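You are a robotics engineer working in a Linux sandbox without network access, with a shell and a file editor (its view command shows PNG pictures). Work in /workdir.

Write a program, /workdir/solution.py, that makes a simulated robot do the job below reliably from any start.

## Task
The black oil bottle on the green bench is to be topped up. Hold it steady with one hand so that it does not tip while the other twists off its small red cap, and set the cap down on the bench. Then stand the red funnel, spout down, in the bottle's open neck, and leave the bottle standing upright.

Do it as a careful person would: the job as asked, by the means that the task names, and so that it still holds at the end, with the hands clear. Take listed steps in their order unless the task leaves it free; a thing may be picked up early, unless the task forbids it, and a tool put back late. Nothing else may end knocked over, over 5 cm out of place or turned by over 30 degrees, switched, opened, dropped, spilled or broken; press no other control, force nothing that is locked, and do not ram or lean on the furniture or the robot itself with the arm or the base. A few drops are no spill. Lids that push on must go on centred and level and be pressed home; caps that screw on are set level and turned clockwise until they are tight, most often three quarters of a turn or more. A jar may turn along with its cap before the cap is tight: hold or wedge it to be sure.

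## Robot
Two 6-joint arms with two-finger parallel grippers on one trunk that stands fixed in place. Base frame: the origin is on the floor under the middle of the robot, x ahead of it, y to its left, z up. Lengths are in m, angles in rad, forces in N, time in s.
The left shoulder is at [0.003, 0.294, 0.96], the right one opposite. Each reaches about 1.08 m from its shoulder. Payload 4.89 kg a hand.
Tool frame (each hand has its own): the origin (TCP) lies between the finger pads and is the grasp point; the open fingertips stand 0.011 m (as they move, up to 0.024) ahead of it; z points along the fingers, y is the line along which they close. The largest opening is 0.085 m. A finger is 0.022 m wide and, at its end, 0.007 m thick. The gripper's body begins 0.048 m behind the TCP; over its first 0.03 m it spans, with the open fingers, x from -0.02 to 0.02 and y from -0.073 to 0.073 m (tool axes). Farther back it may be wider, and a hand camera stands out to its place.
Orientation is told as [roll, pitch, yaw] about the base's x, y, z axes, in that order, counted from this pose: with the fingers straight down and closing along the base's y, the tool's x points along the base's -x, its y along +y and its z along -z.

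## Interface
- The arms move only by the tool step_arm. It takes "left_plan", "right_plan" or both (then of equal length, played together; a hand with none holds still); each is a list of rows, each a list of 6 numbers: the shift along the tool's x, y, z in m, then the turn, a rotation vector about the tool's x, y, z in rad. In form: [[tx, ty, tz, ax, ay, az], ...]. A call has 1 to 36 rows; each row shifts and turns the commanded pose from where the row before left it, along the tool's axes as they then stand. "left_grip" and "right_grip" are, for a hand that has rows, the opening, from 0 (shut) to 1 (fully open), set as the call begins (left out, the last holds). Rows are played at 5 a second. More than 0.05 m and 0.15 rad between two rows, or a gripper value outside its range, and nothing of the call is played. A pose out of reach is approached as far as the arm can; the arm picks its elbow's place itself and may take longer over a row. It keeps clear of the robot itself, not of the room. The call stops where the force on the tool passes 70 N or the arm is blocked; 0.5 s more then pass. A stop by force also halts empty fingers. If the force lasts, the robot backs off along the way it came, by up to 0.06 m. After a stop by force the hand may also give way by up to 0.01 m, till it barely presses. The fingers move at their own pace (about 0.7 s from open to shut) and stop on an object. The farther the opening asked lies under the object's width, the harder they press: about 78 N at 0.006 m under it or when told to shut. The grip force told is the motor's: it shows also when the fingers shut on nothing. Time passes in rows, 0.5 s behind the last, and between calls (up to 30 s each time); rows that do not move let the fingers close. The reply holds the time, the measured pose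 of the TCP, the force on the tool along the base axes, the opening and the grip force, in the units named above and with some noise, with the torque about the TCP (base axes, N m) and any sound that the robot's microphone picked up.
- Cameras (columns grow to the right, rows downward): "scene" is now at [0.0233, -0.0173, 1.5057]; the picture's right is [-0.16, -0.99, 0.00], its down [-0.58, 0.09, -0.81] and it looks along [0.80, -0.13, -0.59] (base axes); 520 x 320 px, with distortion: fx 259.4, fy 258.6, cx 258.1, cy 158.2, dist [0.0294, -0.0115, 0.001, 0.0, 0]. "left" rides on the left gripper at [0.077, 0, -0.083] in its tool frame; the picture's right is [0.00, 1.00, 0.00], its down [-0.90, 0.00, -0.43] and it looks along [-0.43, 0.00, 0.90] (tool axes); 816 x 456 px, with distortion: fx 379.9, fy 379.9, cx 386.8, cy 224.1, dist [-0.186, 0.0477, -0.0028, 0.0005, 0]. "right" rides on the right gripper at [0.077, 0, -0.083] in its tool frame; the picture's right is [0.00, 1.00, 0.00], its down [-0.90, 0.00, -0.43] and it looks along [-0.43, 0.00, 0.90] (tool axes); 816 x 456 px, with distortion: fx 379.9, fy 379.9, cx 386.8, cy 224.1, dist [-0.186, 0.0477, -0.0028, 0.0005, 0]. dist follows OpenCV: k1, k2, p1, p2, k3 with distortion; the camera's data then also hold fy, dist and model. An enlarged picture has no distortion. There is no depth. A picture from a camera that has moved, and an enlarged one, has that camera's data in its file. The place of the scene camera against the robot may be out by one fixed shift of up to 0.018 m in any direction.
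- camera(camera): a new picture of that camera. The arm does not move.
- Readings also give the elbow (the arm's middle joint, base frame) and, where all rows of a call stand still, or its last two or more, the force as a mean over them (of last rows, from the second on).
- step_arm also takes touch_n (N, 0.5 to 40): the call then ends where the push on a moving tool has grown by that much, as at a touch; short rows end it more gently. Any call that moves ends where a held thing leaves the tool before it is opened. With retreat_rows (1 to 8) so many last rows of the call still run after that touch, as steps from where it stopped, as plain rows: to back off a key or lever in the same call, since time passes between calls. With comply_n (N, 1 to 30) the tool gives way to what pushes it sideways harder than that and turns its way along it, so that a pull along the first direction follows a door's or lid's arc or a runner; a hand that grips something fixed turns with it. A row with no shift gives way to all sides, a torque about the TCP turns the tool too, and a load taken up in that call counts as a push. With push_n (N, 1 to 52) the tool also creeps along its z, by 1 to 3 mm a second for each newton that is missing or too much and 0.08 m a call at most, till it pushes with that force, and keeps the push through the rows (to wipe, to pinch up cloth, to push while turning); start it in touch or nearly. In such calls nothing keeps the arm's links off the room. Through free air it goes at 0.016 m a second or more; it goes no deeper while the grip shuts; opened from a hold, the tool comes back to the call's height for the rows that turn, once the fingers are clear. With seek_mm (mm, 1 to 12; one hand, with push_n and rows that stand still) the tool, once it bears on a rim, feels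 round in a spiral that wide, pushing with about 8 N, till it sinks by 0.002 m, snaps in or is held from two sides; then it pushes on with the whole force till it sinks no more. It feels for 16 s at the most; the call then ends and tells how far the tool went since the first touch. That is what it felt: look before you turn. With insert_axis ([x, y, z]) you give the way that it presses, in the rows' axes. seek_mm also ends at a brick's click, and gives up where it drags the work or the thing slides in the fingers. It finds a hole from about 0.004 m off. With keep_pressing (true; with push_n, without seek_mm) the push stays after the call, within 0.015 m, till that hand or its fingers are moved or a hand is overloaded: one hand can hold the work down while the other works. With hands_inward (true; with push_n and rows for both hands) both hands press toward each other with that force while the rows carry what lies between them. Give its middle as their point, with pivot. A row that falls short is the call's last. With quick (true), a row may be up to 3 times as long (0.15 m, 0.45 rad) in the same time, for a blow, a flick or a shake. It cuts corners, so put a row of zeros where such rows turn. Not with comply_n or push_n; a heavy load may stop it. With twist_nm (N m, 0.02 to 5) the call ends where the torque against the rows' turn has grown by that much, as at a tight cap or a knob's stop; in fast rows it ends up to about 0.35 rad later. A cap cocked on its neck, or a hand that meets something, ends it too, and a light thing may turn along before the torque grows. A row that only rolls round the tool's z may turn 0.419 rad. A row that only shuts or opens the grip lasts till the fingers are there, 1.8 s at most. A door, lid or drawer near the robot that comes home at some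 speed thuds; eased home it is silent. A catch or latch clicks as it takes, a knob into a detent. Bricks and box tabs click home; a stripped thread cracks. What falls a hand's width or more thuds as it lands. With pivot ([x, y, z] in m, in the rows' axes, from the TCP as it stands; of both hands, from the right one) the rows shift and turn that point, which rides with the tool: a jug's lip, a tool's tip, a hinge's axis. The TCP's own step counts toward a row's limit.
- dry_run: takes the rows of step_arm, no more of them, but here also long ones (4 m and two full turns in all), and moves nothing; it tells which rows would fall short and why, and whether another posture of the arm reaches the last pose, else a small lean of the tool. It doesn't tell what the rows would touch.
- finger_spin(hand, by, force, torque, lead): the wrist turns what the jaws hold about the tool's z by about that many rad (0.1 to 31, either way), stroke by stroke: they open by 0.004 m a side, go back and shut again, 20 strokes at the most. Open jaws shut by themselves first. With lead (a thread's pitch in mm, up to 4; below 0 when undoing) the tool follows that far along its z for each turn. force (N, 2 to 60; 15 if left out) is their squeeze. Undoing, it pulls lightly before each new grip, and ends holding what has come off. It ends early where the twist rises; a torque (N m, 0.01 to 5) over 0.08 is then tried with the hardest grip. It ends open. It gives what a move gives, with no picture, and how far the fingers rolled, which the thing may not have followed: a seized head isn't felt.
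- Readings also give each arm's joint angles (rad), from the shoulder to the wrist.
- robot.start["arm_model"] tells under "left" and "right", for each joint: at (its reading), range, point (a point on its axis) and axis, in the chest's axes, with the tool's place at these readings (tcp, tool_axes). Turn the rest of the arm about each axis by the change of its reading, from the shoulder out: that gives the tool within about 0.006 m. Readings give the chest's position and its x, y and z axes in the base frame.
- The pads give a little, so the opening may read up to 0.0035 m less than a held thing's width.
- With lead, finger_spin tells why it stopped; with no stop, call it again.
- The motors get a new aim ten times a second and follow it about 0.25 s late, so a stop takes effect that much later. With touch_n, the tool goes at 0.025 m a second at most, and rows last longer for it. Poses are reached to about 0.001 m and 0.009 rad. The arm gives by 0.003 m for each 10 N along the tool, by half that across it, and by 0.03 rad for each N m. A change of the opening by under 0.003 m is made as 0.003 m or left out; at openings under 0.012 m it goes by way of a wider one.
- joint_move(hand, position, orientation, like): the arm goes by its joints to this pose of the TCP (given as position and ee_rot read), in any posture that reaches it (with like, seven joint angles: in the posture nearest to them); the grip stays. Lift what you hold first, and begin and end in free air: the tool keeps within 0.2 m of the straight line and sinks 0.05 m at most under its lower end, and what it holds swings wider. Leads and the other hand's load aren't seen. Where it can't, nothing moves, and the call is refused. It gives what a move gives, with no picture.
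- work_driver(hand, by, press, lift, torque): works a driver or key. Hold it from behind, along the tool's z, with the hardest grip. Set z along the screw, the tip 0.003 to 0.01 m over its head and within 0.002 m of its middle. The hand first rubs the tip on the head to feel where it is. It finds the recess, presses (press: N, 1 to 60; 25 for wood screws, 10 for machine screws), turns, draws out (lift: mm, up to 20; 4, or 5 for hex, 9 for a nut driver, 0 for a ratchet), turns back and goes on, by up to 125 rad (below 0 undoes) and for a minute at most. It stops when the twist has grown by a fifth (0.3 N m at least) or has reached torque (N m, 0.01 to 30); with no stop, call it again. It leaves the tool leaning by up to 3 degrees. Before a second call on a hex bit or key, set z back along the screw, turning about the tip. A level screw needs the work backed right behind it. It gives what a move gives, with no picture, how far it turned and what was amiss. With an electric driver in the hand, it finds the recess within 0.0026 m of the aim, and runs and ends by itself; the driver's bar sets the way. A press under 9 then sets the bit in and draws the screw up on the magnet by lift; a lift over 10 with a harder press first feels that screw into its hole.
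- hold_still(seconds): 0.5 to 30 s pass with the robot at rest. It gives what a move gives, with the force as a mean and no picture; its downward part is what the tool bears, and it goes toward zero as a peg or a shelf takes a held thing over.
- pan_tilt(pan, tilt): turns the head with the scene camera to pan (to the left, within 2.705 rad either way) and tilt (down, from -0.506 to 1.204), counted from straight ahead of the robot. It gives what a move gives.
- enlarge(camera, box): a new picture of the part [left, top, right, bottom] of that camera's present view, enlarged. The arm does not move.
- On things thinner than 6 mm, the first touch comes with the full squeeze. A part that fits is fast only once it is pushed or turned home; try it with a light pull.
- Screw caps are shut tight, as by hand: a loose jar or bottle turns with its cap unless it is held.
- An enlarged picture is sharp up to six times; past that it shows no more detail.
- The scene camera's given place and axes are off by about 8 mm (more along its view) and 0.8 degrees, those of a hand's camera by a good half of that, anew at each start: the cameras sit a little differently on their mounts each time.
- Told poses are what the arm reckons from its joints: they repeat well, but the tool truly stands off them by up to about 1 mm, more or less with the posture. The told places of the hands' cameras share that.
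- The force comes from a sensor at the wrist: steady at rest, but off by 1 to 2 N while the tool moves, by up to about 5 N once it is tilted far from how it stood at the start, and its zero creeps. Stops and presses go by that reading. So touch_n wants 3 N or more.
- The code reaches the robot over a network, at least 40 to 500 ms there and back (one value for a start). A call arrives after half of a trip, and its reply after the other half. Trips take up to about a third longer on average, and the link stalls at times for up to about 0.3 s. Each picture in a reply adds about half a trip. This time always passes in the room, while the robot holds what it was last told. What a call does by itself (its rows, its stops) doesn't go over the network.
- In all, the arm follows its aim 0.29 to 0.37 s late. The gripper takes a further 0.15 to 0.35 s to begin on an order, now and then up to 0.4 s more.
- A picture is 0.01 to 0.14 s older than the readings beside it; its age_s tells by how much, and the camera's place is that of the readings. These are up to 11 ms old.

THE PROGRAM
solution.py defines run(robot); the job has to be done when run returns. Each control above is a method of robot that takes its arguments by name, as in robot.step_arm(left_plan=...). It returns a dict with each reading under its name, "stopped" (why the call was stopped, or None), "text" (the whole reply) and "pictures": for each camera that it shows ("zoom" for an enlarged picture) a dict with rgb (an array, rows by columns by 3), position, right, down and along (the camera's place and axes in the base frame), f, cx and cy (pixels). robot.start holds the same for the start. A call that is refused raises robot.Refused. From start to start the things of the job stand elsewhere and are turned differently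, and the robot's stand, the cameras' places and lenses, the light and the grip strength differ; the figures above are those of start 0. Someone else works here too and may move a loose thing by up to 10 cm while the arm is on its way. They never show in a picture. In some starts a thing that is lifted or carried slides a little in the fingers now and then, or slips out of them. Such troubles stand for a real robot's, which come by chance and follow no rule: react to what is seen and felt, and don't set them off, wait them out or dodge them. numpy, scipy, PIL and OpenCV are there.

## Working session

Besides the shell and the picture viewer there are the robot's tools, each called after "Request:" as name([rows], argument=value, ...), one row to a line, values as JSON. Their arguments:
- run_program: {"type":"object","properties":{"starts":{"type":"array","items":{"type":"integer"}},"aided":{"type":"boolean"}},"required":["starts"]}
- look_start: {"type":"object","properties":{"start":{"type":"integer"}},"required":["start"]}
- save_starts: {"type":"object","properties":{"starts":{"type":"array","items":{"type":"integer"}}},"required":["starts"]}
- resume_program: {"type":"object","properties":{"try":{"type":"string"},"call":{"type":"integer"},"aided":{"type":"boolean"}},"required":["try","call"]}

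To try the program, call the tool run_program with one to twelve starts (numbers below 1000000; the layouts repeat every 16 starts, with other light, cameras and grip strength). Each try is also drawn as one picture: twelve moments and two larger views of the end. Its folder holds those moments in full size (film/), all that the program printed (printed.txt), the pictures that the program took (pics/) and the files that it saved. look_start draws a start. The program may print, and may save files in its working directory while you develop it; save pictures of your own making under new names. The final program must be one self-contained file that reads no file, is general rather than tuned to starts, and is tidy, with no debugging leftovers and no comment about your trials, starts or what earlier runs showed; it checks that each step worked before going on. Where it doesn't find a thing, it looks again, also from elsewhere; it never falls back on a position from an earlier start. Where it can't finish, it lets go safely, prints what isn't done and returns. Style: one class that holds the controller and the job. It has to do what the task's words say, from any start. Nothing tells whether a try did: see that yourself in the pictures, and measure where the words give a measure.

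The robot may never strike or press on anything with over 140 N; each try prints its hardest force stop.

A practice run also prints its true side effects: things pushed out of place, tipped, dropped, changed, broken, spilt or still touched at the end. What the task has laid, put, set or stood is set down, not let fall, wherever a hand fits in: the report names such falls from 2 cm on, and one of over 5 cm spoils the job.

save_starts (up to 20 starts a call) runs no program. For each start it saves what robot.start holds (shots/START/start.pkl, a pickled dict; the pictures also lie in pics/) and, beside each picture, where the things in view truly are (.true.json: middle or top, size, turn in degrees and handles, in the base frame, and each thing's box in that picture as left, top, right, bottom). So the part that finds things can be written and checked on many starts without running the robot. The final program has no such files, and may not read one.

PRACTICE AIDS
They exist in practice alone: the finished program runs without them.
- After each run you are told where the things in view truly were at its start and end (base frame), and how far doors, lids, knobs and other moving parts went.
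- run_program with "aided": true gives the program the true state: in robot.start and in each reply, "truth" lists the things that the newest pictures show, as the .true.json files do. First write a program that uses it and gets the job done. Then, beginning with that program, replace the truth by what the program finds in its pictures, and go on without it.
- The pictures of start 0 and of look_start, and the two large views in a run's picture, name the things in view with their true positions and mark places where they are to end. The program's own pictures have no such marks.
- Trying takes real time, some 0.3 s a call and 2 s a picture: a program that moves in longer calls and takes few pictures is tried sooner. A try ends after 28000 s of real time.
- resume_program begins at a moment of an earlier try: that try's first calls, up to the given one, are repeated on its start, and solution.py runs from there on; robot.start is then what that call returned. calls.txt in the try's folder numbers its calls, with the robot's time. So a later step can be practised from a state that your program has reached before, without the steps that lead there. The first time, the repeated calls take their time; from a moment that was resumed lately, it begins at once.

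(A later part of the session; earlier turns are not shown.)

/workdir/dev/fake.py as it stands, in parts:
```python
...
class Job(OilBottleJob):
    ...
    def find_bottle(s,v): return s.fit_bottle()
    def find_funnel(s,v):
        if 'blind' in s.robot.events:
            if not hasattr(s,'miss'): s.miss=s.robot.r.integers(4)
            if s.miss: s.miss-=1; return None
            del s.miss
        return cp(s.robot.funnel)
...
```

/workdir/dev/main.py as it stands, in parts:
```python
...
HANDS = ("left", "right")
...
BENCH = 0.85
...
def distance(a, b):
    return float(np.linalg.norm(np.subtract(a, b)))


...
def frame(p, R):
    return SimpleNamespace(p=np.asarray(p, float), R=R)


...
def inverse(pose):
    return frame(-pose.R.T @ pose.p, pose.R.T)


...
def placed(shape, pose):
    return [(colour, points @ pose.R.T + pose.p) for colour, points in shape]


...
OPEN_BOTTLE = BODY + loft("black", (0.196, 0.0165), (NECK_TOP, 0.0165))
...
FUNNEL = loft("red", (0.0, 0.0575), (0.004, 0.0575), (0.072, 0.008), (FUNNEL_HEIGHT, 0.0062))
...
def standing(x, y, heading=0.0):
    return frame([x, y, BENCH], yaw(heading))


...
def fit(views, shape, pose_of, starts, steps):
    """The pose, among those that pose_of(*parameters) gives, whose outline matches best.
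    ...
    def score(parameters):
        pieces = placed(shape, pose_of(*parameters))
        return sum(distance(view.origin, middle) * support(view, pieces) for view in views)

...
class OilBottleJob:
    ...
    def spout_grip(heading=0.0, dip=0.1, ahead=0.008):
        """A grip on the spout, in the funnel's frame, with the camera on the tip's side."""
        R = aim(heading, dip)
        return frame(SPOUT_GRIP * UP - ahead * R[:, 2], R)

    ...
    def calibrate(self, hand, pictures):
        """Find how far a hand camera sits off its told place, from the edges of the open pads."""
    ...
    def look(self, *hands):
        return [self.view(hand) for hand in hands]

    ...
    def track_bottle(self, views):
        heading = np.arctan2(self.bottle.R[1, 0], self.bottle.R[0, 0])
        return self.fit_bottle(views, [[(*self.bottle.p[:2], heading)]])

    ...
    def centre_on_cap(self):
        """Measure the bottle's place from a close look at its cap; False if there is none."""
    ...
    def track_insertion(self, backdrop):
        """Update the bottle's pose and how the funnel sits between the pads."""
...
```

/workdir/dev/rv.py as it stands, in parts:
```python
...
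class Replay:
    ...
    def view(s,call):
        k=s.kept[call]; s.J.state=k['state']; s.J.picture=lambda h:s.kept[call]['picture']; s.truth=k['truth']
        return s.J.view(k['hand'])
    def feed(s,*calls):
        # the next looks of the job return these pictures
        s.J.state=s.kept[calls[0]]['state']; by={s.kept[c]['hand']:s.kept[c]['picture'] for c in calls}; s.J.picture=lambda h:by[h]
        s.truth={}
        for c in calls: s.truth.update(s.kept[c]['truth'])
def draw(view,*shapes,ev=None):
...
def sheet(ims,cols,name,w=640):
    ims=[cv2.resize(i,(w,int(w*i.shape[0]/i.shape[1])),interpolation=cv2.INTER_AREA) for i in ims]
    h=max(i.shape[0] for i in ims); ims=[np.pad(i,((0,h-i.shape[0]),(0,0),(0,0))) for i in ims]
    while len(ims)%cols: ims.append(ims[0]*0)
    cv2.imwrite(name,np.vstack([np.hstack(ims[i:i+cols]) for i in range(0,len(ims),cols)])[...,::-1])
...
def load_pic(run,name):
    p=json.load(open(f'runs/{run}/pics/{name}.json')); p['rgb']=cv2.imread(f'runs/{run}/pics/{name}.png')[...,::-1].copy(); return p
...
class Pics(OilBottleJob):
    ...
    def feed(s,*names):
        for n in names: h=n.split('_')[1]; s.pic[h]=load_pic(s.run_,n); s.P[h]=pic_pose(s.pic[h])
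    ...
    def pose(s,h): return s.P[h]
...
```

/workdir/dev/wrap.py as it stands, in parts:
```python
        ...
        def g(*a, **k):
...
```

View /tmp/s.png

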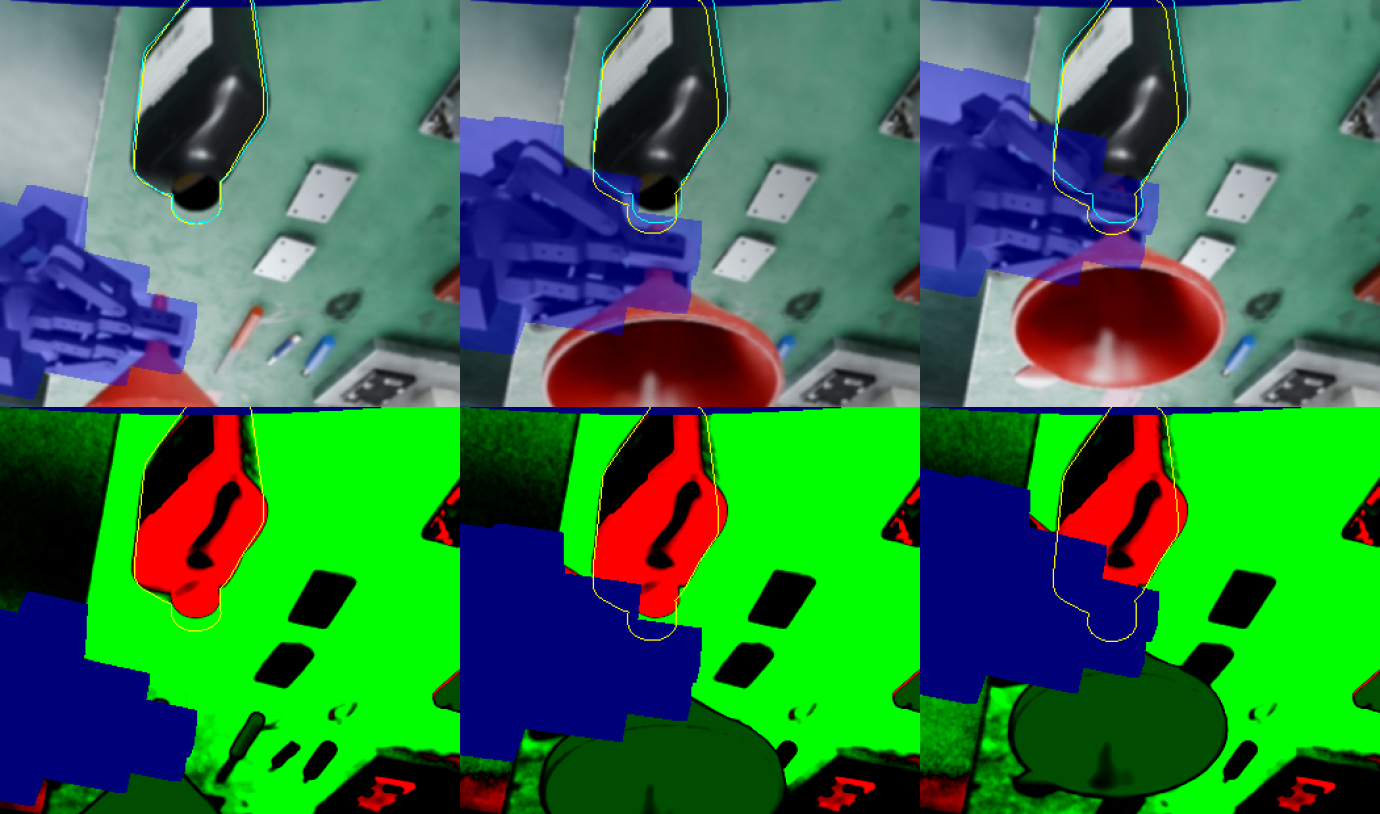

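```bash
cd /workdir; cat > dev/t13.py <<'EOF'
# offline: raw bottle fit errors in the insertion looks, clean and with the neck hidden
import sys,glob,re; sys.path.insert(0,'dev')
from rv import *
res={'clean':[],'above':[],'down':[]}
for d in sorted(glob.glob('runs/03[3458]_*')+glob.glob('runs/04[35]_*')):
    R=Replay(d[5:]); T=open(d+'/log.txt').read(); J=R.J; J.bottle_shape=OPEN_BOTTLE
    if T.count('hold_bottle')>1: continue
    true=np.array(re.findall(r'centre_on_cap -> \[ *(\S+) +(\S+)',T)[-1],float); first=True
    for m in re.finditer(r'(?m)^ *(\d+) .*track_insertion -> True',T):
        c=int(m[1]); v=R.view(c)
        if first: J.measured_foot=None; hd=max((fit([v],OPEN_BOTTLE,standing,[(*true,h)],[.008,.008,.2]) for h in np.arange(4)*np.pi/4),key=lambda f:f.contrast); first=False
        J.bottle=frame([*true,BENCH],hd.R); b=J.track_bottle([v]); p=J.pose('right').p
        kind='clean' if distance(p[:2],true)>.05 else 'above' if p[2]>1.108 else 'down'
        res[kind].append((distance(b.p[:2],true)*1e3 if b else 99,b.contrast if b else 0,d[5:],np.degrees(np.arctan2(J.pose('right').R[1,2],J.pose('right').R[0,2]))))
for k,v in res.items():
    v.sort(); print(k,len(v),'median',round(v[len(v)//2][0],1),'min contrast',np.sort([x[1] for x in v])[:4],[(round(a,1),c,int(h)) for a,b,c,h in v[-7:]])
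EOF
python3 dev/t13.py; python3 - <<'EOF'
import sys; sys.path.insert(0,'dev')
from rv import *
J=Pics('044_start167'); J.bottle_shape=OPEN_BOTTLE; ims=[]
J.feed('122_left','123_right'); vs=J.look(*HANDS); J.find_bottle(vs); J.funnel=f=J.find_funnel(vs); print(f.p,f.R[:,2],f.contrast,f.cover)
ims+=[draw(v,placed(FUNNEL,f)) for v in vs]
J.feed('126_right'); v=J.view('right'); g=fit([v],FUNNEL,standing,[f.p[:2]],[.006,.006]); print(g.p,g.contrast,g.cover)
ims+=[draw(v,placed(FUNNEL,g),placed(FUNNEL,f)),cv2.imread('runs/044_start167/pics/109_left.png')[...,::-1]]
sheet(ims,2,'/tmp/s.png',w=720)
EOF
```

```text
clean 65 median 2.7 min contrast [0.578 0.579 0.584 0.604] [(5.9, '034_start123', 68), (6.0, '038_start143', 62), (6.0, '045_start167', 68), (6.4, '035_start135', 62), (6.8, '043_start148', 16), (7.7, '043_start155', 68), (9.2, '035_start124', 74)]
above 61 median 3.0 min contrast [0.555 0.564 0.58  0.592] [(5.9, '038_start143', 63), (6.0, '033_start102', 74), (6.1, '034_start120', 11), (6.4, '035_start124', 74), (6.9, '034_start123', 68), (7.0, '033_start107', 68), (11.4, '045_start169', 11)]
down 61 median 3.7 min contrast [0.531 0.57  0.571 0.574] [(6.4, '035_start132', 69), (6.5, '033_start107', 74), (7.1, '034_start120', 11), (7.1, '038_start142', 63), (7.2, '034_start123', 68), (7.6, '043_start148', 17), (11.2, '045_start169', 5)]
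[ 0.961 -0.241  0.85 ] [0. 0. 1.] 0.7364360923318215 0.8725180334906013
[ 0.96 -0.24  0.85] 0.537200900856933 0.8691913622295117
```

View /tmp/s.png

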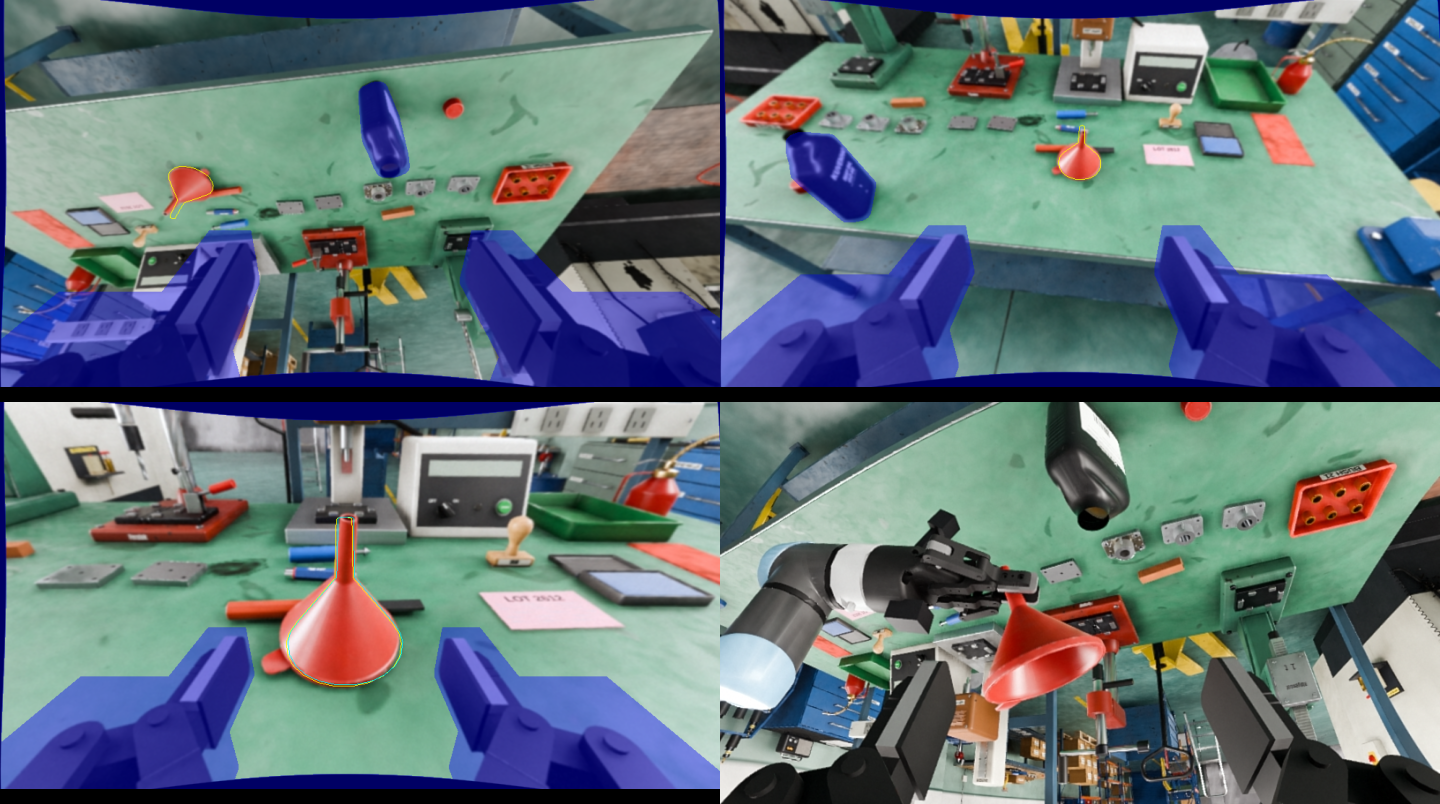

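```bash
cd /workdir && for f in $(grep -l "insert_funnel -> False\|turn_over -> False\|spout_is_in_neck -> False" runs/0[234]*/log.txt); do echo "== $f"; grep -h "track_insertion\|insert_funnel ->\|turn_over ->\|put_down ->\|right.*left the tool\|find_funnel\|spout_is_in" $f | grep -v plan_put | sed -n '/track_insertion\|left the tool/,$p' | sed 's/c=0.00\/0.00//; s/ F \[.*stopped/ stopped/; s/(right hand)//' | cut -c1-135; done; grep -h "track_insertion -> True" runs/0[34]*/log.txt | awk '{print $8,$9}' | head -0
```

```text
== runs/020_start1/log.txt
== runs/020_start2/log.txt
== runs/020_start3/log.txt
== runs/020_start4/log.txt
== runs/020_start7/log.txt
125  218.5      . step_arm right  [ 0.884 -0.263  1.112] gap 0.0 55.5 stopped in row 28 : the held thing left the tool; the commanded p
127  222.8   put_down -> False
133  228.1    find_funnel -> None
139  234.3    find_funnel -> None
145  241.0    find_funnel -> None
151  247.7    find_funnel -> None
== runs/023_start11/log.txt
 71  126.8      . step_arm right  [ 0.798 -0.261  1.012] gap 0.0 52.0 stopped in row 13 : the held thing left the tool way[0.797,0.124,
 71  126.8   turn_over -> False
 73  130.2   put_down -> False
 79  135.7    find_funnel -> [ 0.833 -0.499  0.85 ] c=0.92/0.95 err radial 2.4 axial -0.5 tilt 0/0
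 95  160.8   turn_over -> True
 98  165.7    track_insertion -> True tip [ 23.359  -0.    -47.649] [0.767 0.055 1.201]  err radial -1.0 axial 0.5 tilt 152/152
 98  165.7   insert_funnel -> False
105  182.6   put_down -> True
111  188.4    find_funnel -> [ 0.828 -0.497  0.85 ] c=0.92/0.95 err radial 3.1 axial -0.5 tilt 0/0
127  212.2      . step_arm right  [ 0.822 -0.493  1.016] gap 0.0 52.0 stopped in row 18 : the held thing left the tool way[0.797,0.124,
127  212.2   turn_over -> False
129  216.2   put_down -> False
135  222.7    find_funnel -> None
141  228.6    find_funnel -> [ 0.839 -0.77   0.85 ] c=0.94/0.97 err radial 3.7 axial -0.5 tilt 0/0
157  253.5      . step_arm right  [ 0.87  -0.557  1.02 ] gap 0.0 45.9 stopped in row 23 : the held thing left the tool way[0.797,0.124,
157  253.5   turn_over -> False
159  257.1   put_down -> False
165  264.6    find_funnel -> [ 1.167 -0.65   0.85 ] c=0.77/0.84 err radial -5.6 axial 7.5 tilt 0/9
== runs/031_start0/log.txt
103  221.2    track_insertion -> True tip [34.922 -0.    22.887] [0.724 0.135 1.242]  err radial -1.3 axial -1.3 tilt 180/179
106  224.4    track_insertion -> True tip [34.68  -0.    24.938] [0.799 0.132 1.218]  err radial -1.3 axial -1.3 tilt 178/179
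109  229.8    track_insertion -> True tip [35.375  0.    24.203] [0.803 0.134 1.177]  err radial -2.1 axial -2.3 tilt 178/178
109  229.8    spout_is_in_neck -> True
117  245.0   insert_funnel -> True
124  256.6    find_funnel -> [0.808 0.136 1.139] c=0.76/0.92 err radial -0.9 axial -0.6 tilt 175/173
== runs/031_start12/log.txt
115  168.6    track_insertion -> True tip [36.383  0.     4.757] [0.746 0.031 1.209]  err radial 0.2 axial -2.0 tilt 180/180
118  170.2    track_insertion -> True tip [36.555  0.     6.014] [0.772 0.104 1.218]  err radial -0.6 axial -1.9 tilt 179/179
121  173.7    track_insertion -> True tip [36.819  0.     3.192] [0.774 0.104 1.176]  err radial 0.5 axial -1.9 tilt 179/179
121  173.7    spout_is_in_neck -> True
129  184.7   insert_funnel -> True
137  196.8    find_funnel -> [0.772 0.106 1.142] c=0.82/0.96 err radial -0.1 axial 1.9 tilt 178/179
== runs/031_start15/log.txt
 92  153.2    track_insertion -> True tip [ 41.677   0.    -15.98 ] [0.729 0.226 1.2  ]  err radial -1.5 axial -1.7 tilt 174/173
 92  153.2   insert_funnel -> False
 99  171.2   put_down -> True
105  177.0    find_funnel -> [ 0.852 -0.421  0.85 ] c=0.90/0.94 err radial 4.6 axial -0.5 tilt 0/0
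121  199.9   turn_over -> True
124  205.5    track_insertion -> True tip [36.367  0.     4.261] [0.733 0.231 1.209]  err radial -1.3 axial -1.3 tilt 177/176
127  207.3    track_insertion -> True tip [36.887  0.     4.708] [0.775 0.303 1.217]  err radial -0.4 axial -0.5 tilt 176/176
130  211.1    track_insertion -> True tip [37.086  0.     6.6  ] [0.775 0.304 1.176]  err radial -2.7 axial -1.2 tilt 177/177
130  211.1    spout_is_in_neck -> True
138  222.1   insert_funnel -> True
145  232.8    find_funnel -> [0.767 0.299 1.138] c=0.81/0.96 err radial 2.9 axial -1.2 tilt 173/172
== runs/031_start2/log.txt
115  198.6    track_insertion -> True tip [35.659 -0.     4.655] [0.777 0.083 1.207]  err radial -1.8 axial -0.4 tilt 180/180
118  201.0    track_insertion -> True tip [36.016 -0.     4.79 ] [0.805 0.156 1.217]  err radial -2.2 axial -0.3 tilt 180/180
121  205.6    track_insertion -> True tip [35.971 -0.     4.941] [0.806 0.155 1.177]  err radial -1.3 axial -0.4 tilt 180/180
121  205.6    spout_is_in_neck -> True
129  218.7   insert_funnel -> True
137  232.4    find_funnel -> [0.804 0.157 1.138] c=0.79/0.94 err radial -1.3 axial -1.8 tilt 179/179
== runs/031_start4/log.txt
134  216.6    track_insertion -> True tip [30.512 -0.    -2.1  ] [0.717 0.248 1.214]  err radial -0.2 axial -1.6 tilt 174/175
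137  218.7    track_insertion -> True tip [30.418 -0.    -2.836] [0.751 0.331 1.222]  err radial -0.2 axial -0.9 tilt 170/170
140  222.8    track_insertion -> True tip [27.038 -0.    -4.934] [0.751 0.334 1.183]  err radial -0.5 axial -2.1 tilt 169/168
140  222.8    spout_is_in_neck -> True
148  234.9   insert_funnel -> True
155  245.8    find_funnel -> [0.738 0.319 1.134] c=0.78/0.96 err radial -0.5 axial -4.8 tilt 173/172
== runs/031_start9/log.txt
103  180.4    track_insertion -> True tip [37.48  -0.    20.779] [0.743 0.194 1.24 ]  err radial 0.9 axial -1.4 tilt 179/179
106  182.4    track_insertion -> True tip [37.473 -0.    21.949] [0.824 0.202 1.215]  err radial -0.1 axial -1.2 tilt 179/179
109  186.4    track_insertion -> True tip [38.075 -0.    21.409] [0.823 0.202 1.176]  err radial 0.9 axial -2.8 tilt 180/180
109  186.4    spout_is_in_neck -> True
117  198.2   insert_funnel -> True
124  208.9    find_funnel -> [0.825 0.202 1.141] c=0.77/0.92 err radial -0.2 axial 2.5 tilt 179/172
== runs/033_start105/log.txt
 92  154.9    track_insertion -> True tip [  3.343   0.    -41.279] [0.797 0.205 1.18 ] 
 92  154.9   insert_funnel -> False
 94  160.1      . step_arm right  [ 0.899 -0.252  1.022] gap 0.0 48.9 stopped in row 20 : the held thing left the tool 
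 96  163.0   put_down -> False
102  173.1    find_funnel -> [ 0.881 -0.401  0.85 ] c=0.89/0.91
118  198.9   turn_over -> True
121  205.0    track_insertion -> True tip [34.609 -0.     0.449] [0.738 0.2   1.209] 
124  207.0    track_insertion -> True tip [32.209 -0.    -0.053] [0.822 0.208 1.221] 
127  210.9    track_insertion -> True tip [32.138 -0.    -2.759] [0.821 0.207 1.18 ] 
127  210.9    spout_is_in_neck -> True
135  222.6   insert_funnel -> True
142  235.5    find_funnel -> [0.813 0.203 1.142] c=0.82/0.92
== runs/033_start109/log.txt
103  155.9    track_insertion -> True tip [6.249 0.    7.246] [0.705 0.098 1.239] 
103  155.9   insert_funnel -> False
107  164.6      . step_arm right  [ 0.878 -0.119  0.991] gap 0.0 50.6 stopped in row 20 : the held thing left the tool 
109  168.0   put_down -> False
115  175.1    find_funnel -> [ 0.876 -0.019  0.85 ] c=0.90/0.94
131  200.3   turn_over -> True
134  204.1    track_insertion -> True tip [36.253 -0.     0.526] [0.701 0.095 1.208] 
137  205.6    track_insertion -> True tip [36.421 -0.     1.322] [0.786 0.097 1.216] 
140  209.2    track_insertion -> True tip [37.003 -0.     2.652] [0.785 0.095 1.176] 
140  209.2    spout_is_in_neck -> True
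148  220.1   insert_funnel -> True
155  232.4    find_funnel -> [0.788 0.093 1.14 ] c=0.75/0.93
== runs/034_start112/log.txt
 72  116.3    track_insertion -> True tip [ 18.461   0.    -43.46 ] [0.788 0.091 1.187] 
 72  116.3   insert_funnel -> False
 79  131.2   put_down -> True
 85  135.7    find_funnel -> [ 0.873 -0.211  0.85 ] c=0.83/0.91
101  156.9   turn_over -> True
104  160.5    track_insertion -> True tip [36.083 -0.     4.032] [0.781 0.051 1.209] 
107  162.1    track_insertion -> True tip [36.137 -0.     4.088] [0.796 0.136 1.217] 
110  165.7    track_insertion -> True tip [37.794 -0.     5.341] [0.796 0.133 1.175] 
110  165.7    spout_is_in_neck -> True
118  176.3   insert_funnel -> True
126  188.6    find_funnel -> [0.794 0.133 1.142] c=0.80/0.94
== runs/034_start113/log.txt
 65  107.5      . step_arm right  [ 0.832 -0.17   1.022] gap 0.0 63.3 stopped in row 1 : the held thing left the tool 
 65  107.5   insert_funnel -> False
 67  110.6   put_down -> False
 73  117.3    find_funnel -> [ 0.932 -0.005  0.903] c=0.86/0.86
 94  149.4   turn_over -> True
 97  154.2    track_insertion -> True tip [37.907  0.    22.263] [0.688 0.167 1.239] 
100  155.8    track_insertion -> True tip [37.616  0.    23.37 ] [0.768 0.175 1.215] 
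103  159.5    track_insertion -> True tip [38.851 -0.    22.348] [0.768 0.176 1.174] 
103  159.5    spout_is_in_neck -> True
111  170.5   insert_funnel -> True
118  179.6    find_funnel -> [0.773 0.177 1.144] c=0.72/0.90
== runs/034_start118/log.txt
 63  107.3      . step_arm right  [ 0.829 -0.154  1.01 ] gap 0.0 46.9 stopped in row 9 : the held thing left the tool 
 63  107.3   turn_over -> False
 65  110.7   put_down -> False
 71  115.2    find_funnel -> [ 0.883 -0.27   0.85 ] c=0.89/0.94
 87  136.3      . step_arm right  [ 0.866 -0.169  1.014] gap 0.0 46.6 stopped in row 17 : the held thing left the tool 
 87  136.3   turn_over -> False
 89  139.7   put_down -> False
 95  145.1    find_funnel -> [ 0.926 -0.369  0.85 ] c=0.88/0.93
111  167.3   turn_over -> True
114  171.3    track_insertion -> True tip [36.023  0.    -4.771] [0.746 0.149 1.209] 
117  173.1    track_insertion -> True tip [34.867 -0.    -5.017] [0.772 0.23  1.218] 
120  177.2    track_insertion -> True tip [32.783 -0.    -7.514] [0.771 0.229 1.179] 
120  177.2    spout_is_in_neck -> True
128  188.3   insert_funnel -> True
136  201.1    find_funnel -> [0.769 0.234 1.139] c=0.83/0.94
== runs/038_start136/log.txt
 69  125.6      . step_arm right  [ 0.887 -0.2    1.014] gap 0.0 42.6 stopped in row 16 : the held thing left the tool 
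 69  125.6   turn_over -> False
 71  129.0   put_down -> False
 77  137.4    find_funnel -> [ 0.888 -0.065  0.85 ] c=0.90/0.94
 93  165.1   turn_over -> True
 96  169.1    track_insertion -> True tip [33.266  0.     0.424] [0.737 0.2   1.212] 
 99  170.9    track_insertion -> True tip [33.432  0.     0.179] [0.817 0.208 1.219] 
102  174.8    track_insertion -> True tip [33.755  0.    -0.418] [0.814 0.207 1.178] 
102  174.8    spout_is_in_neck -> True
110  186.2   insert_funnel -> True
117  199.2    find_funnel -> [0.807 0.202 1.141] c=0.74/0.93
== runs/038_start179/log.txt
124  207.8    track_insertion -> True tip [-7.667 -0.     5.307] [0.735 0.208 1.253] 
124  207.8   insert_funnel -> False
126  210.9      . step_arm right  [ 0.821 -0.03   1.119] gap 0.0 43.6 stopped in row 9 : the held thing left the tool 
128  214.5   put_down -> False
134  225.2    find_funnel -> [0.813 0.002 0.903] c=0.91/0.95
== runs/042_start179/log.txt
 39  300.6      . step_arm right  [ 0.86  -0.15   1.018] gap 0.0 47.6 stopped in row 17 : the held thing left the tool way[0.817,0.208,
 39  300.6   turn_over -> False
 41  304.1   put_down -> False
 47  311.8    find_funnel -> [ 0.963 -0.284  0.85 ] c=0.85/0.90 err radial 3.2 axial -0.5 tilt 0/0
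 68  351.6   turn_over -> True
 71  354.8    track_insertion -> True tip [34.492  0.     0.131] [0.813 0.133 1.218]  err radial 0.6 axial 0.1 tilt 177/176
 74  356.9    track_insertion -> True tip [35.068 -0.     0.546] [0.816 0.216 1.218]  err radial 0.7 axial 0.1 tilt 176/176
 77  360.9    track_insertion -> True tip [36.113 -0.     1.484] [0.814 0.215 1.177]  err radial 1.1 axial -0.7 tilt 176/176
 77  360.9    spout_is_in_neck -> True
 85  374.1   insert_funnel -> True
 92  387.1    find_funnel -> [0.81  0.209 1.144] c=0.81/0.92 err radial -2.6 axial 4.9 tilt 171/173
```

```bash
cd /workdir && grep -h "right.*gap" runs/033_start109/log.txt | sed -n '/10[0-9] /p' | cut -c1-120 | head -3; cat > dev/t14.py <<'EOF'
# offline: margins of the thresholds (cap on the bottle, funnel in hand, calibration)
import sys,glob,re; sys.path.insert(0,'dev')
import main
from rv import *
res={'cap':[],'nocap':[],'hand':[],'cal':[]}; last=[]
f0=main.fit
def fit(*a): r=f0(*a); last.append(r); return r
main.fit=fit
c0=main.climb
def climb(score,st,steps):
    r=c0(score,st,steps)
    if steps[0]==.0007: res['cal'].append((round(float(score(r)),2),d[5:]))
    return r
main.climb=climb
for d in sorted(glob.glob('runs/03[3458]_*')+glob.glob('runs/04[35]_*')):
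    R=Replay(d[5:]); T=open(d+'/log.txt').read(); J=R.J; m0=dict(J.mount)
    for c in sorted(R.kept)[:2]:
        k=R.kept[c]; J.state=k['state']; J.calibrate(k['hand'],[load_pic(d[5:],'000_'+k['hand']),k['picture']])
    J.mount=m0
    hd=0.
    for m in re.finditer(r'(?m)^ *(\d+) .*centre_on_cap -> \[ *(\S+) +(\S+)',T):
        R.feed(int(m[1])); J.bottle=standing(float(m[2]),float(m[3])); J.centre_on_cap(); res['cap'].append((round(float(last[-1].contrast),2),d[5:]))
    J.bottle_shape=OPEN_BOTTLE
    for m in re.finditer(r'(?m)^ *(\d+) .*(watch_neck -> |track_insertion -> True)',T):
        c=int(m[1])
        if 'watch' in m[2]:
            back=cv2.dilate((R.view(c).colours['red']>.3).astype(np.uint8),np.ones((5,5)))>0; J.load['right']=SimpleNamespace(pose=inverse(J.spout_grip())); continue
        R.feed(c); last.clear(); J.track_bottle=lambda v:True; J.track_insertion(back); res['hand'].append((round(float(last[0].contrast),2),d[5:],c))
for k,v in res.items():
    if v: v.sort(); print(k,len(v),v[:6],'median',v[len(v)//2][0])
EOF
python3 dev/t14.py
```

```text
107  164.6      . step_arm right  [ 0.878 -0.119  0.991] gap 0.0 50.6 F [0.4, 1.7, -1.8] stopped in row 20 (right hand):
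108  165.9    . step_arm right grip 8 [ 0.878 -0.119  0.991] gap 0.0082 0.1 F [0.2, 1.8, -1.7]  
109  168.0    . step_arm right grip 85 [ 0.878 -0.119  0.991] gap 0.085 0.0 F [0.4, 1.7, -1.8]  
cap 124 [(0.26, '038_start138'), (0.69, '038_start138'), (0.7, '033_start106'), (0.72, '034_start122'), (0.72, '043_start154'), (0.77, '033_start106')] median 0.97
hand 187 [(0.87, '033_start102', 69), (0.87, '033_start109', 103), (0.87, '033_start111', 72), (0.89, '033_start100', 95), (0.89, '034_start112', 104), (0.89, '034_start121', 75)] median 0.93
cal 124 [(0.53, '038_start195'), (0.58, '034_start121'), (0.6, '034_start123'), (0.62, '038_start136'), (0.62, '043_start145'), (0.63, '033_start105')] median 0.76
```

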